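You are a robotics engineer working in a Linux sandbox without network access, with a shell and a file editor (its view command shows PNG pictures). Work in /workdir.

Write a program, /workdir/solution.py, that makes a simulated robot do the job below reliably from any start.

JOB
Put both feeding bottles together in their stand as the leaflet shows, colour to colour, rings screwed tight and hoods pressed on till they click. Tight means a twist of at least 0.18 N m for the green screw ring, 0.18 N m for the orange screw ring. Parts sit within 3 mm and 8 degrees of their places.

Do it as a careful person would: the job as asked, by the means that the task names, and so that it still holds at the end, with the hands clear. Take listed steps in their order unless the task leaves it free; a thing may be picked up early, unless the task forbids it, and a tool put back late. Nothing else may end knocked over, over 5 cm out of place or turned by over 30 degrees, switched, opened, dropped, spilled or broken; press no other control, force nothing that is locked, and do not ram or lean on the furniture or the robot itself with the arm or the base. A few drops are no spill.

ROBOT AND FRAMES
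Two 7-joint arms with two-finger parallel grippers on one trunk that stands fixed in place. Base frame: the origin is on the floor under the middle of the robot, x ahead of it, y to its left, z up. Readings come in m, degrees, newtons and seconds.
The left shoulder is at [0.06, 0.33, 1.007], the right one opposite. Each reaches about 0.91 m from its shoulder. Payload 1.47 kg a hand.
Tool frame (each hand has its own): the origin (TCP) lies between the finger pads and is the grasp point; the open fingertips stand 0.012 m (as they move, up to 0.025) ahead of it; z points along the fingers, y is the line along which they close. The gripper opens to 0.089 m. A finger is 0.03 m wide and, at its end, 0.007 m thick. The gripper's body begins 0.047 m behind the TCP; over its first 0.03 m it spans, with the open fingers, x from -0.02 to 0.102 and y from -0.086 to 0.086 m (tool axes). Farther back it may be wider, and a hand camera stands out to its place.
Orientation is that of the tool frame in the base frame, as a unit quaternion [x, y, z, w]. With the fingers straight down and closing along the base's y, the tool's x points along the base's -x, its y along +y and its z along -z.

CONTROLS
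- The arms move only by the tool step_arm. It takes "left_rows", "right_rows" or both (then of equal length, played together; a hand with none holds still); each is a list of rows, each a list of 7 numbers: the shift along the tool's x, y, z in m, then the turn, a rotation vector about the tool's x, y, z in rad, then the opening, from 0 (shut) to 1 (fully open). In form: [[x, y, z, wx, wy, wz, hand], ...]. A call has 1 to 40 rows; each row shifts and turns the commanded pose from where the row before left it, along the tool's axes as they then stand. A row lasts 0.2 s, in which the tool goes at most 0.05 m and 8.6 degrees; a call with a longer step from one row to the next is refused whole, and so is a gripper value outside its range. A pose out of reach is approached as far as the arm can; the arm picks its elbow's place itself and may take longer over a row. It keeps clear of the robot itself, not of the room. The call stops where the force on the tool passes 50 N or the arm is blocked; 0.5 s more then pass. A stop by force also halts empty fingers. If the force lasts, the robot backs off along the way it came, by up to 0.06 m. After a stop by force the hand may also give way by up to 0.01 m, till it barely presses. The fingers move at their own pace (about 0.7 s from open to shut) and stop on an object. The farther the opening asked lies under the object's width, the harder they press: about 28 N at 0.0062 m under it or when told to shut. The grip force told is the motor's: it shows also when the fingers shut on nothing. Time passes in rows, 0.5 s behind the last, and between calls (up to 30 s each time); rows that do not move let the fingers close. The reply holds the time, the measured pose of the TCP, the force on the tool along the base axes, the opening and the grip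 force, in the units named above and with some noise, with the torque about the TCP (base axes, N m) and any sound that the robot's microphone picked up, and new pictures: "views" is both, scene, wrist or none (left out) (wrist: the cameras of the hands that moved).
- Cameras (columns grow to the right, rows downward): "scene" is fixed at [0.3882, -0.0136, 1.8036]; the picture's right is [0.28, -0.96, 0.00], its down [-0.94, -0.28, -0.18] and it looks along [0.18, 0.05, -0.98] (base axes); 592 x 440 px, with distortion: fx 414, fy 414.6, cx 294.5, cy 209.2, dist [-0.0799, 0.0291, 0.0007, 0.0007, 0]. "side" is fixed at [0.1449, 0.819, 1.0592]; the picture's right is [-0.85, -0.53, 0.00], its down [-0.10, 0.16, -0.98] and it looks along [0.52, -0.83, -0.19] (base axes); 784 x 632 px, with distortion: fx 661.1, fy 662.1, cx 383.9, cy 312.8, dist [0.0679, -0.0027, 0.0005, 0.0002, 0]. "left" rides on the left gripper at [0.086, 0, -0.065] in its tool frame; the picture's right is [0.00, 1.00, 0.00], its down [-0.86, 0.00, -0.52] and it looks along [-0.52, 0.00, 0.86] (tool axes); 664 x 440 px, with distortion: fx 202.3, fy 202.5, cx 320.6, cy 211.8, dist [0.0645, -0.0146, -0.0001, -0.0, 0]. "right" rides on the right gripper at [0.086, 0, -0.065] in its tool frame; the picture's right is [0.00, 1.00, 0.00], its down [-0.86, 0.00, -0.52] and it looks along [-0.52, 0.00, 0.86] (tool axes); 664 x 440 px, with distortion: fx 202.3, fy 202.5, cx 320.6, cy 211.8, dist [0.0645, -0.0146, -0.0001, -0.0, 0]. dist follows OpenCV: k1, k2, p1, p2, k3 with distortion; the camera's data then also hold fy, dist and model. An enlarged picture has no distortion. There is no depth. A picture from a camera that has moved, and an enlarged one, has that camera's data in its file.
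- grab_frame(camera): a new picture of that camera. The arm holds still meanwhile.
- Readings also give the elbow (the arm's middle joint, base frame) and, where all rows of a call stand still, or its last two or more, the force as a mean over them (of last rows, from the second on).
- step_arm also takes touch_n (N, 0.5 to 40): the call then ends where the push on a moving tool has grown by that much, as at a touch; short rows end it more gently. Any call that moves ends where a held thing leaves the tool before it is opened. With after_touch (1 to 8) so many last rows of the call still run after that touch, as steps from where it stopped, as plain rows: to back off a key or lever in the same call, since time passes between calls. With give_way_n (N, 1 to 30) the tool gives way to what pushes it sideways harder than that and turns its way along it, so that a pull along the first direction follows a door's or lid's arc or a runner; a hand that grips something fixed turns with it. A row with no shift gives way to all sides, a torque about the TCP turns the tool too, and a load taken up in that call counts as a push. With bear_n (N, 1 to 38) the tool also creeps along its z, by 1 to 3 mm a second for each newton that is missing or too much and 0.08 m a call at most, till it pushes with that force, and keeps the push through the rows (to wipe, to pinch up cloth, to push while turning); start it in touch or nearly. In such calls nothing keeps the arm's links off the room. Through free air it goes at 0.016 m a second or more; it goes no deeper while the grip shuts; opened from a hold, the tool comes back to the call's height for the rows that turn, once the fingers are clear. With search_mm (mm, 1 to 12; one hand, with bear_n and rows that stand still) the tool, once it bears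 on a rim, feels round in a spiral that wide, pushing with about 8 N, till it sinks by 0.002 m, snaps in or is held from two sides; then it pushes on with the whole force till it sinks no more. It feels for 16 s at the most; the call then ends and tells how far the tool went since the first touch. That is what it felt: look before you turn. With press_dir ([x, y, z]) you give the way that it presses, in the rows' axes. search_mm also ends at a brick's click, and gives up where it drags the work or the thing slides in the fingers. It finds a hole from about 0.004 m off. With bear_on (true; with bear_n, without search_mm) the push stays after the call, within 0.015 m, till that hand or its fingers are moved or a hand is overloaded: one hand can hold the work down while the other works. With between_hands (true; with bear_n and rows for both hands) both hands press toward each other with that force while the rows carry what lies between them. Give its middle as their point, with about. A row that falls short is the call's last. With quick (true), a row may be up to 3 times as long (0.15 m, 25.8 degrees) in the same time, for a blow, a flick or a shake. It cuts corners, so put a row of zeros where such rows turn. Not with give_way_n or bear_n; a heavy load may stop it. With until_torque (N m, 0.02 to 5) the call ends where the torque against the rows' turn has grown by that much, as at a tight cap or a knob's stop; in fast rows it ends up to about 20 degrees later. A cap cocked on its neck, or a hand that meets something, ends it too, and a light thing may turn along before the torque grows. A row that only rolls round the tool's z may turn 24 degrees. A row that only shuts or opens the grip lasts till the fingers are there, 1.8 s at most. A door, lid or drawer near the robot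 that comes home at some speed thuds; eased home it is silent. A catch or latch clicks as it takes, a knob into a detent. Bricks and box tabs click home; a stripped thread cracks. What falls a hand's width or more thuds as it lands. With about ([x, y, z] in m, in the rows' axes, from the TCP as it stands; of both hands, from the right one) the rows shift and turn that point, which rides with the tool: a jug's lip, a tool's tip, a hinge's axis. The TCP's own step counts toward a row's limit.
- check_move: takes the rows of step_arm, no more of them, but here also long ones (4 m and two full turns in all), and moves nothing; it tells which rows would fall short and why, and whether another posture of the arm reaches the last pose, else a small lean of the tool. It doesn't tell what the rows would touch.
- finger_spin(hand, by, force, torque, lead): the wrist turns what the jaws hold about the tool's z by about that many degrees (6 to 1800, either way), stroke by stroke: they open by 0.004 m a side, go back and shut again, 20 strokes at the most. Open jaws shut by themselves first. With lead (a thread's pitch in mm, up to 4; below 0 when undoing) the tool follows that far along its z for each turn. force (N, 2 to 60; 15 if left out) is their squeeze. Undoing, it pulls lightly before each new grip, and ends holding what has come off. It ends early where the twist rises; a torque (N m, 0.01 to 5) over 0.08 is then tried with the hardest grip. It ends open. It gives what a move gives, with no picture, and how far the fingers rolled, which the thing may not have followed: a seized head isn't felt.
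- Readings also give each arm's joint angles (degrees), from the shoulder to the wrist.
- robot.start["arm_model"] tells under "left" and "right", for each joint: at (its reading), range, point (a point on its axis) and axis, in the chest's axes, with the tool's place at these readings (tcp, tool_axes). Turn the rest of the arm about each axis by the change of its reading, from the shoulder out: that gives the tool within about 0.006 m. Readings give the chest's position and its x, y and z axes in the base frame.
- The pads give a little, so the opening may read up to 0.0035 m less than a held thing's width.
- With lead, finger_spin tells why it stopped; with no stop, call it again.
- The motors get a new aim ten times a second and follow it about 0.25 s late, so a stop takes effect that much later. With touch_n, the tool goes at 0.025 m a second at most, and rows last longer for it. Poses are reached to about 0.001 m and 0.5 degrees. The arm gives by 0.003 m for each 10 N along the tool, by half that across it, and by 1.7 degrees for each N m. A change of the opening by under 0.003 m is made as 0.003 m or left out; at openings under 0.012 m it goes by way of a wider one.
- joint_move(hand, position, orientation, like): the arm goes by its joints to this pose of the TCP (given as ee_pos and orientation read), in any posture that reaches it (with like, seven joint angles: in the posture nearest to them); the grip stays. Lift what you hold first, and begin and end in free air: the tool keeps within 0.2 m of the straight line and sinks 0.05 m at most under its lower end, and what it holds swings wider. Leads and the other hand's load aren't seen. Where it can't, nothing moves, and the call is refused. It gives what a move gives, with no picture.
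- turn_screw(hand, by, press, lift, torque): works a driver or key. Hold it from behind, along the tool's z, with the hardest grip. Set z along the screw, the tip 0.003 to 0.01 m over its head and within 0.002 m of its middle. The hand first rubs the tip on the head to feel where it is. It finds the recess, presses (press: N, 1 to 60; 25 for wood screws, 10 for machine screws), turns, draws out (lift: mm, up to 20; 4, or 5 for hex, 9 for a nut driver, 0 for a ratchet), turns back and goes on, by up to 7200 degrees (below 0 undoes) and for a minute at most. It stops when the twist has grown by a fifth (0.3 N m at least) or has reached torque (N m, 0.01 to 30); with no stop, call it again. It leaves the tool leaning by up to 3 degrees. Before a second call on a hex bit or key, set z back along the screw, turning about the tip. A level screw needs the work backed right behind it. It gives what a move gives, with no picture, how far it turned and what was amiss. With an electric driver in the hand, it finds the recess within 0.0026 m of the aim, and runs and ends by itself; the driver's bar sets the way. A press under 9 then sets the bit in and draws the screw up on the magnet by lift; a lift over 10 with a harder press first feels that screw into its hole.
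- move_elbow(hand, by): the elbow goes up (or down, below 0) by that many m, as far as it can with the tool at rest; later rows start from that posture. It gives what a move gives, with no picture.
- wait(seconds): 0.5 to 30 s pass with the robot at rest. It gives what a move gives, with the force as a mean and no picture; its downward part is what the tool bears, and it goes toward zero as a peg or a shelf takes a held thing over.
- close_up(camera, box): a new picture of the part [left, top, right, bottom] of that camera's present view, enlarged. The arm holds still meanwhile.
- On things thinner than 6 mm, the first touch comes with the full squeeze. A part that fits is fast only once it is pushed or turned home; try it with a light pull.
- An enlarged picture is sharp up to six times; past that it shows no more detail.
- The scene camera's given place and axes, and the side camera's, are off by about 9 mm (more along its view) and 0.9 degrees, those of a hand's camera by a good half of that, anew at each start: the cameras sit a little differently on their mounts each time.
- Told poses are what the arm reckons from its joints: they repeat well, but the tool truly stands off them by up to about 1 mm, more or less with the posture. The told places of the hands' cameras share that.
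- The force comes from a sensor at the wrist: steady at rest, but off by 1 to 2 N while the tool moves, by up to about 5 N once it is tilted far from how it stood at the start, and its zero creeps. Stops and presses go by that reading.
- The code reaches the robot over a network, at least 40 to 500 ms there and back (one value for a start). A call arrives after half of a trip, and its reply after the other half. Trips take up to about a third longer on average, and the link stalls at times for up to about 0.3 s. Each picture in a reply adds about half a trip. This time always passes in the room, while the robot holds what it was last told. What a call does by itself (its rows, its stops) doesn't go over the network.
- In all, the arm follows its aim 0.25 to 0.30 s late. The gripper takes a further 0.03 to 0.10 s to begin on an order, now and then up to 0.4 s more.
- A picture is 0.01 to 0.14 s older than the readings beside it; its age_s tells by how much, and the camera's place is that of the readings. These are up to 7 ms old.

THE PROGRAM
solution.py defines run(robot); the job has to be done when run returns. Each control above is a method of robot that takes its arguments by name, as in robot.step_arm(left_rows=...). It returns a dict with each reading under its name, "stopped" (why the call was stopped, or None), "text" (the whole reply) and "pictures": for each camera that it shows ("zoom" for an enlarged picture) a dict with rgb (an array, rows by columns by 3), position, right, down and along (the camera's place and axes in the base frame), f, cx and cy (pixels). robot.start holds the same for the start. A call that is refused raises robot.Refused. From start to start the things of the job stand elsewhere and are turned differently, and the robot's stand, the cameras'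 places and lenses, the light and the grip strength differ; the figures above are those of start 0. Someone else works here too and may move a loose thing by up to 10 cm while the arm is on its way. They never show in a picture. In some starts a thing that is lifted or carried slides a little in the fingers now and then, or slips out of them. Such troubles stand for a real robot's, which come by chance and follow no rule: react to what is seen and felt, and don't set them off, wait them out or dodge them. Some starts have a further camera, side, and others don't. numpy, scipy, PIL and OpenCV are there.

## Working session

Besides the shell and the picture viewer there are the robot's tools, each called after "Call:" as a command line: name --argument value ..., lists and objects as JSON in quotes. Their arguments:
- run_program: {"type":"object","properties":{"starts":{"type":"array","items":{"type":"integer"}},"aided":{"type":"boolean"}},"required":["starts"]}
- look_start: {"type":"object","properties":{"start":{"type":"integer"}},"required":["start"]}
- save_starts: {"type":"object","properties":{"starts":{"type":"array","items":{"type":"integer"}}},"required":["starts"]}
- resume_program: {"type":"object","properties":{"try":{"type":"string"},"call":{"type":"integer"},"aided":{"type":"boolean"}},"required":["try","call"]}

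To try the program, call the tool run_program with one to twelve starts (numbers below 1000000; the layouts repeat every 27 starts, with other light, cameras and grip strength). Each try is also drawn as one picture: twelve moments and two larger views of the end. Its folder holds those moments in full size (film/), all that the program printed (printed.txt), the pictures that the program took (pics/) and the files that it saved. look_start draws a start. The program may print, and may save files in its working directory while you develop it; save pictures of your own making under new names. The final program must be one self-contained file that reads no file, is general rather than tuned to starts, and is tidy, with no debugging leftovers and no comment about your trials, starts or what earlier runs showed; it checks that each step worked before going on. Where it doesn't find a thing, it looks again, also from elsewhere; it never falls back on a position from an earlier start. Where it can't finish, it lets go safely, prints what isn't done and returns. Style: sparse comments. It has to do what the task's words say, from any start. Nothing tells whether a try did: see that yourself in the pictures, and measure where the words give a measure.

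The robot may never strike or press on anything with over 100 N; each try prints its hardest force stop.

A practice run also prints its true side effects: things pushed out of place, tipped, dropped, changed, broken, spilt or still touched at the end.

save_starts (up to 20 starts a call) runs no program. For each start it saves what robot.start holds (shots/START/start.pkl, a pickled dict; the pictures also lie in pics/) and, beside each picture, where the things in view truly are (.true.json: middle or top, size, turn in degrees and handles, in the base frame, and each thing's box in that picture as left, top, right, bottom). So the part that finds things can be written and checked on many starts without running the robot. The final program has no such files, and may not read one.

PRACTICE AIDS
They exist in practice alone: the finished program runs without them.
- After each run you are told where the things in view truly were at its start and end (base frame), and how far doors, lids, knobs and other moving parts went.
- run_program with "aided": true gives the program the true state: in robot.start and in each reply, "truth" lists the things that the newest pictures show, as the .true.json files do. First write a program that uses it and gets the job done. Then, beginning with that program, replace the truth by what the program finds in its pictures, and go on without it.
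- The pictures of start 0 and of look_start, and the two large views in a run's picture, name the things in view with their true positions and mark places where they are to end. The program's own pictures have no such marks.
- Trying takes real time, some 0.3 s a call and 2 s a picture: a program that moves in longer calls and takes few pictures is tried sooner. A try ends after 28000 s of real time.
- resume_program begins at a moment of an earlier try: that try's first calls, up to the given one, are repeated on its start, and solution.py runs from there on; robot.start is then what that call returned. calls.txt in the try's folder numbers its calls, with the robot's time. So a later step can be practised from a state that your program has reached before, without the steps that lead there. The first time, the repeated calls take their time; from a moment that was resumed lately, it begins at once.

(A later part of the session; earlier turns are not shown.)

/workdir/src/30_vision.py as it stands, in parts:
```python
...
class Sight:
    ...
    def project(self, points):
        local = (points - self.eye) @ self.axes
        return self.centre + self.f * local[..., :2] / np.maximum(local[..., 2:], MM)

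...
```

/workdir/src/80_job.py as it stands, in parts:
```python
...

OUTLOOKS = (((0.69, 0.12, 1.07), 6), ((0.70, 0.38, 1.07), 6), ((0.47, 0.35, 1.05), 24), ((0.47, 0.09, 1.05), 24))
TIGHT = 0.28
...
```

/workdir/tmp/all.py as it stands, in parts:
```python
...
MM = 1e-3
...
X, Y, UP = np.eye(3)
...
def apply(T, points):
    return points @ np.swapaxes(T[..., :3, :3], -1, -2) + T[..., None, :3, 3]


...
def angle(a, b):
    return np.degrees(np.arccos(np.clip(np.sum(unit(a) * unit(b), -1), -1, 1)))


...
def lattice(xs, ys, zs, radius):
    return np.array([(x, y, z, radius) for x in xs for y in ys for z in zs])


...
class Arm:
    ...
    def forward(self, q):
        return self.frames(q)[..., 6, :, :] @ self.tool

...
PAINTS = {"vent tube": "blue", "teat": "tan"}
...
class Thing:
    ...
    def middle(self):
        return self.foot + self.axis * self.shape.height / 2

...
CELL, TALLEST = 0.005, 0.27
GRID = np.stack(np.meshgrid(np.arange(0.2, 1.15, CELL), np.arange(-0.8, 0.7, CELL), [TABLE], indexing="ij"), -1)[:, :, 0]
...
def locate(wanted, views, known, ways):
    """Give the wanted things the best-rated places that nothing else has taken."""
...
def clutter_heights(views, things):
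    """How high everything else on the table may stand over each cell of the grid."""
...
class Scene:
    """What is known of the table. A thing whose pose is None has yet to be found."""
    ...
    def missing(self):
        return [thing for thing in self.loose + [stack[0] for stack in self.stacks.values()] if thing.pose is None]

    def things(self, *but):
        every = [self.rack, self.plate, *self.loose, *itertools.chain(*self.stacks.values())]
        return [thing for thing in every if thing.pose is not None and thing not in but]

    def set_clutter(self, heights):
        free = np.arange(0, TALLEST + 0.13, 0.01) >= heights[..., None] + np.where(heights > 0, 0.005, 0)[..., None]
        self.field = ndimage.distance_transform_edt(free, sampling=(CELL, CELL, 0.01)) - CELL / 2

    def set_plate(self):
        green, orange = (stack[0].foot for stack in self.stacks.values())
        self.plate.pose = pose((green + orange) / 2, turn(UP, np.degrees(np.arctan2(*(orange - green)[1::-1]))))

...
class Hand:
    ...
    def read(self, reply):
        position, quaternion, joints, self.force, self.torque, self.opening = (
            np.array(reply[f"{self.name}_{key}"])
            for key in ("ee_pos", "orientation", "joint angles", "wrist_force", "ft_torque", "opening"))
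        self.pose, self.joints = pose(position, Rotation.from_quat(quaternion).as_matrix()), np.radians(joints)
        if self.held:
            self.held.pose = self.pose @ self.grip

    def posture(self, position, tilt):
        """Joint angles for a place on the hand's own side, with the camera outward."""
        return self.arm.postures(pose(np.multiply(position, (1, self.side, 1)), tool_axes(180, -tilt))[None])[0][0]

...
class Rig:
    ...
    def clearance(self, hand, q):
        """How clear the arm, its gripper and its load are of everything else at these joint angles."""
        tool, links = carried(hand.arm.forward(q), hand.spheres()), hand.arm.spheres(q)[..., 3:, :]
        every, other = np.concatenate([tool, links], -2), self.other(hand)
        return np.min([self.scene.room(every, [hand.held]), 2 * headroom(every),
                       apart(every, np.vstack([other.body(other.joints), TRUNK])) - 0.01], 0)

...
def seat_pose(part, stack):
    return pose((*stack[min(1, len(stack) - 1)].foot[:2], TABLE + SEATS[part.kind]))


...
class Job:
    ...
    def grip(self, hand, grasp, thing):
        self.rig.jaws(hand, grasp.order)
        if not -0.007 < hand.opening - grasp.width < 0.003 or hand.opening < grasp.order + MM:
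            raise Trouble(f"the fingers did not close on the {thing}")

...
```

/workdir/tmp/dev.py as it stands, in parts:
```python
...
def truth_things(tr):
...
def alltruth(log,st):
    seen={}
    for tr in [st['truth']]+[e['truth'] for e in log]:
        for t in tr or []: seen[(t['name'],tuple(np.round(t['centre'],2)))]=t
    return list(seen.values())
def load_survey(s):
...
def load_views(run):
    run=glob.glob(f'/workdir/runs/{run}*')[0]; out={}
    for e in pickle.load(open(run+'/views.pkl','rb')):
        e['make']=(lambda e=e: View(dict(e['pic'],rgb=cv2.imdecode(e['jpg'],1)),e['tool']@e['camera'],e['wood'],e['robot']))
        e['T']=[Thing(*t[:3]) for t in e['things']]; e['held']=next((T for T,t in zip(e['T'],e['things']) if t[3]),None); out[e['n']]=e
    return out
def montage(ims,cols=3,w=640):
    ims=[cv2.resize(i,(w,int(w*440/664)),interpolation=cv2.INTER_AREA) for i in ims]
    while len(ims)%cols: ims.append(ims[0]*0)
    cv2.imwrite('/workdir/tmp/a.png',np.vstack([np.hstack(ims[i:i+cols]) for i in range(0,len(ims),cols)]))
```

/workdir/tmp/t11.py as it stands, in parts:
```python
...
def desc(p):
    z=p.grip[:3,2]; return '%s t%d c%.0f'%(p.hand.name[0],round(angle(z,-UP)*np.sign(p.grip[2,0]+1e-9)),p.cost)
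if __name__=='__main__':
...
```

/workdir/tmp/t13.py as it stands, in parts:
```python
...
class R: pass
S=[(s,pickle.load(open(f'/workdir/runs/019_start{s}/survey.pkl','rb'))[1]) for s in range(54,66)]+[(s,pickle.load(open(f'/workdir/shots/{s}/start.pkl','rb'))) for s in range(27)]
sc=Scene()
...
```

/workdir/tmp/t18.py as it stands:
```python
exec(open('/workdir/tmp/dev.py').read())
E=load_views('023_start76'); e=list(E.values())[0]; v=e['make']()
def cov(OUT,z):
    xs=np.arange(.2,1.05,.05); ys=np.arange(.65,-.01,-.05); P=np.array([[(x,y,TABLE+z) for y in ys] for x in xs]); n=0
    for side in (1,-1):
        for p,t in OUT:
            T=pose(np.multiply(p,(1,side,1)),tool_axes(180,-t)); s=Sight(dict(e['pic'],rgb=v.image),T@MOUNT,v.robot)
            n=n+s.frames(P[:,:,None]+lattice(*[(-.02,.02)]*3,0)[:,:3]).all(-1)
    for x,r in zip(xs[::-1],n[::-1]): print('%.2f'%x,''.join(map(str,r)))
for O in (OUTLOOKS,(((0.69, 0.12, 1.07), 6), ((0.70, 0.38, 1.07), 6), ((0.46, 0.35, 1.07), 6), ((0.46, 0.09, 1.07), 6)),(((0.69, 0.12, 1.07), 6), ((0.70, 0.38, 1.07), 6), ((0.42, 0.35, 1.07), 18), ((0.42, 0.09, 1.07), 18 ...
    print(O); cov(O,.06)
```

```bash
cd /workdir; python - <<'E'
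s=open('tmp/t18.py').read()
s=s[:s.index('for O in')]+'''for O in ([((x,y,z),t) for x,z,t in R for y in (.11,.37)] for R in ([(.69,1.07,18),(.6,1.07,10),(.46,1.07,10)],[(.68,1.08,22),(.63,1.07,8),(.46,1.06,12)],[(.69,1.09,15),(.46,1.08,12)])):
    print(O[::2]); cov(O,.06)
r=type('F',(),{})(); r.start=pickle.load(open('shots/0/start.pkl','rb')); rig=Rig(r,Scene()); h=rig.hands[0]
for x,z,t in [(.68,1.08,22),(.63,1.07,8),(.46,1.06,12),(.69,1.09,15)]:
  for y in (.11,.37):
    q=h.posture((x,y,z),t); print(np.degrees(q).round(),h.arm.forward(q)[:3,3],rig.clearance(h,q),file=sys.stderr)
'''
open('tmp/t18.py','w').write(s)
E
python tmp/t18.py | pr -3 -t -w 90 -l 19
```

```text
[((0.69, 0.11, 1.07), 18), (( [((0.68, 0.11, 1.08), 22), (( [((0.69, 0.11, 1.09), 15), ((
1.00 00000000000000	      1.00 00000000000000	    1.00 00000000000000
0.95 00000000000000	      0.95 11111222223322	    0.95 00000000000000
0.90 11111122223322	      0.90 11111222233322	    0.90 11111122223322
0.85 11111222223322	      0.85 11111222233322	    0.85 11111222223322
0.80 11111222223322	      0.80 12222344455554	    0.80 11111222233322
0.75 12222344456544	      0.75 12222344456554	    0.75 11111222233332
0.70 22222344456654	      0.70 22223344456654	    0.70 11112222233332
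0.65 23334566678876	      0.65 23334566678876	    0.65 12223344456554
0.60 23334566689876	      0.60 23334566789886	    0.60 22223344556656
0.55 33334566789986	      0.55 22223344456654	    0.55 22223444556656
0.50 22223444456654	      0.50 22223444556654	    0.50 11111222233322
0.45 22223444566666	      0.45 22223444566656	    0.45 11111222233332
0.40 22234444566666	      0.40 11111222233332	    0.40 11112222233332
0.35 11112222333332	      0.35 11112222233332	    0.35 11112222333333
0.30 11112222333334	      0.30 11112222333332	    0.30 11112222333334
0.25 00000000000000	      0.25 00000000000000	    0.25 00000000000000
0.20 00000000000000	      0.20 00000000000000	    0.20 00000000000000[23. 20. -1. 80. -9. 60. 25.] [0.68 0.11 1.08] 0.029999999999999995
[-4. 11.  0. 92.  2. 55. -5.] [0.68 0.37 1.08] 0.029999999999999995
[23. 21. -1. 74. -3. 77. 23.] [0.63 0.11 1.07] 0.029999999999999995
[-4. 12.  0. 88.  1. 73. -4.] [0.63 0.37 1.07] 0.029999999999999995
[ 31. -13.   1. 118.  -7.  65.  34.] [0.46 0.11 1.06] 0.029999999999999995
[ -6. -25.  -0. 129.   1.  64.  -7.] [0.46 0.37 1.06] 0.029999999999999995
[22. 30. -1. 61. -5. 75. 22.] [0.69 0.11 1.09] 0.029999999999999995
[-4. 19.  0. 77.  1. 69. -4.] [0.69 0.37 1.09] 0.029999999999999995
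```

```bash
cd /workdir; python - <<'E'
f='src/80_job.py'; s=open(f).read()
s=s.replace('''OUTLOOKS = (((0.69, 0.12, 1.07), 6), ((0.70, 0.38, 1.07), 6), ((0.47, 0.35, 1.05), 24), ((0.47, 0.09, 1.05), 24))''',
'''# Places from which each hand looks over its side of the table, with the tool's tilt.
OUTLOOKS = (((0.68, 0.11, 1.08), 22), ((0.68, 0.37, 1.08), 22), ((0.63, 0.37, 1.07), 8),
            ((0.63, 0.11, 1.07), 8), ((0.46, 0.11, 1.06), 12), ((0.46, 0.37, 1.06), 12))''')
open(f,'w').write(s)
E
cat > tmp/mkworld.py <<'E'
exec(open('/workdir/tmp/dev.py').read())
for s in map(int,sys.argv[1:]):
    t0=time.time()
    if s<66: views,truth,cal,st=load_survey(s)
    else:
        E=list(load_views('*_start%d'%s).values())[:8 if s<78 else 12]; views=[e['make']() for e in E]
        truth=truth_things(alltruth(E,dict(truth=[])))
    sc=Scene(); locate([sc.rack],views,sc.things(),slice(1))
    for ways in (slice(1),slice(1,None)): locate(sc.missing(),views,sc.things(),ways)
    for t in sc.missing():
        print('MISSING',t); t.pose=next(p.pose for p in truth if str(p)==str(t))
    sc.set_plate(); H=clutter_heights(views,sc.things())
    err=max((min([np.linalg.norm((p.middle-t.middle)[:2]) for p in truth if str(p)==str(t)]+[1]),str(t)) for t in sc.things())
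    pickle.dump(([(t.kind,t.colour,t.pose) for t in sc.things()],H),open(f'tmp/world{s%27}.pkl','wb'))
    print(s%27,'%.0fs'%(time.time()-t0),'rack' if sc.rack.pose is not None else 'NO RACK','worst %.1f %s'%(err[0]/MM,err[1]),flush=True)
E
(python tmp/mkworld.py $(seq 54 65) > tmp/o1.txt 2>&1 &  python tmp/mkworld.py $(seq 66 77) > tmp/o2.txt 2>&1; wait); paste tmp/o1.txt tmp/o2.txt
```

```text
0 13s rack worst 2.4 green socket	12 14s rack worst 1.6 orange socket
1 15s rack worst 2.0 green socket	13 14s rack worst 2.8 green hood
2 15s rack worst 5.0 orange screw ring	14 14s rack worst 2.5 green hood
3 12s rack worst 1.4 orange socket	15 15s rack worst 3.1 green socket
4 15s rack worst 2.9 blue vent tube	16 11s rack worst 4.8 green hood
5 15s rack worst 2.6 green screw ring	17 14s rack worst 3.2 green hood
6 15s rack worst 2.5 orange socket	18 15s rack worst 2.4 orange hood
7 14s rack worst 1.8 blue vent tube	19 14s rack worst 3.3 orange bottle
8 14s rack worst 4.9 orange socket	20 13s rack worst 2.3 green socket
9 17s rack worst 2.0 orange socket	21 15s rack worst 3.1 green socket
10 15s rack worst 4.3 orange socket	/workdir/tmp/all.py:478: RuntimeWarning: divide by zero encountered in divide
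11 13s rack worst 3.7 green hood	  pixel = MM / np.linalg.norm(self.project(points + MM * normals) - self.project(points), axis=1)
	/workdir/tmp/all.py:480: RuntimeWarning: invalid value encountered in multiply
	  offsets = np.arange(-half - 3, half + 4)[:, None] * pixel
	/workdir/tmp/all.py:481: RuntimeWarning: invalid value encountered in multiply
	  line = points + offsets[..., None] * normals
	/workdir/tmp/all.py:492: RuntimeWarning: invalid value encountered in multiply
	  return offsets[best + 3, each] + fine * pixel, trust[best, each], pixel
	MISSING orange bottle
	22 21s rack worst 1.8 orange screw ring
	23 13s rack worst 3.4 orange socket
```

```bash
cd /workdir; python - <<'E'
f='src/30_vision.py'; s=open(f).read()
s=s.replace("pixel = MM / np.linalg.norm(self.project(points + MM * normals) - self.project(points), axis=1)","pixel = MM / np.maximum(np.linalg.norm(self.project(points + MM * normals) - self.project(points), axis=1), 0.1)")
open(f,'w').write(s)
E
cat > tmp/world.py <<'E'
exec(open('/workdir/tmp/dev.py').read())
class Fake:
    Refused=KeyError
def world(s):
    P,H=pickle.load(open(f'/workdir/tmp/world{s}.pkl','rb')); P=[Thing(*p) for p in P]
    r=Fake(); r.start=pickle.load(open(f'/workdir/shots/{s}/start.pkl','rb')); sc=Scene(); sc.set_clutter(H); rig=Rig(r,sc); sc.H=H
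    for t in [sc.rack,sc.plate,*sc.loose,*[x[0] for x in sc.stacks.values()]]:
        p=next(p for p in P if str(p)==str(t)); P.remove(p); t.pose=p.pose
    sc.area=ConvexHull([t.middle[:2] for t in sc.things()]).equations
    for h in rig.hands: h.joints=h.parking; h.pose=h.arm.forward(h.joints)
    return rig,sc
def put(sc,kind):
    for col,stack in sc.stacks.items():
        p=next(p for p in sc.loose if p.kind==kind and p.colour==PAINTS.get(kind,col)); p.pose=seat_pose(p,stack); sc.loose.remove(p); stack.append(p)
def desc(p):
    z=p.grip[:3,2]; return '%s t%d c%.0f'%(p.hand.name[0],round(angle(z,-UP)*np.sign(p.grip[2,0]+1e-9)),p.cost) if np.isfinite(p.cost) else '-'
COL=dict(green=(0,170,0),orange=(0,130,255),blue=(255,60,0),tan=(120,190,220),white=(150,150,150))
def topmap(sc,centre,half,px,extra=()):
    k=px/(2*half[1]); h=int(2*half[0]*k)
    r,c=np.mgrid[:h,:px]; P=np.stack([centre[0]+half[0]-r/k,centre[1]+half[1]-c/k],-1)
    H=ndimage.map_coordinates(sc.H,np.moveaxis((P-GRID[0,0,:2])/CELL,-1,0),order=0)
    im=np.dstack([255-np.clip(H*700+(H>0)*40,0,255)]*2+[255-np.clip(H*300,0,255)]).astype('u1')
    uv=lambda p: np.rint(np.c_[(centre[1]+half[1]-p[:,1])*k,(centre[0]+half[0]-p[:,0])*k]).astype(np.int32)
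    for t in sc.things():
        if t.kind=='vent tube':
            for z in np.arange(0,.075,.002):
                rr=np.interp(z,(0,.044,.054,.0589,.059,.062,.0621,.075),(3.5,3.5,16,16,20.5,20.5,10,10))*MM
                a=np.linspace(0,6.3,20); cv2.fillConvexPoly(im,cv2.convexHull(uv(apply(t.pose,np.c_[rr*np.cos(a),rr*np.sin(a),0*a+z]))),COL['blue'])
        elif t.kind=='rack':
            for m,hh in zip(t.shape.middles,t.shape.halves): cv2.polylines(im,[cv2.convexHull(uv(apply(t.pose,m+hh*lattice((-1,1),(-1,1),(-1,1),0)[:,:3])))],True,(0,0,0),1)
        else: cv2.fillConvexPoly(im,cv2.convexHull(uv(apply(t.pose,t.shape.cloud))),COL[t.colour]); cv2.putText(im,{'screw ring':'r','socket':'','plate':''}.get(t.kind,t.kind[0]),(uv(t.middle[None])[0]+(-3,3)).tolist(),0,.35,(0,0,0))
    for S in extra:
        for u,s in zip(uv(S[:,:3]),S): cv2.circle(im,u.tolist(),int(s[3]*k),(200,0,200),1)
    return cv2.copyMakeBorder(im,1,1,1,1,0)
def grid(ims,cols):
    while len(ims)%cols: ims.append(ims[0]*0)
    cv2.imwrite('/workdir/tmp/a.png',np.vstack([np.hstack(ims[i:i+cols]) for i in range(0,len(ims),cols)]))
E
cat > tmp/t19.py <<'E'
exec(open('/workdir/tmp/world.py').read())
ims=[]
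for s in range(24):
    rig,sc=world(s); im=topmap(sc,(.65,0.03),(.33,.52),390); cv2.putText(im,str(s),(3,240),0,.6,(0,0,200),2); ims.append(im)
grid(ims,4)
E
python tmp/t19.py
```

```text
(no output)
```

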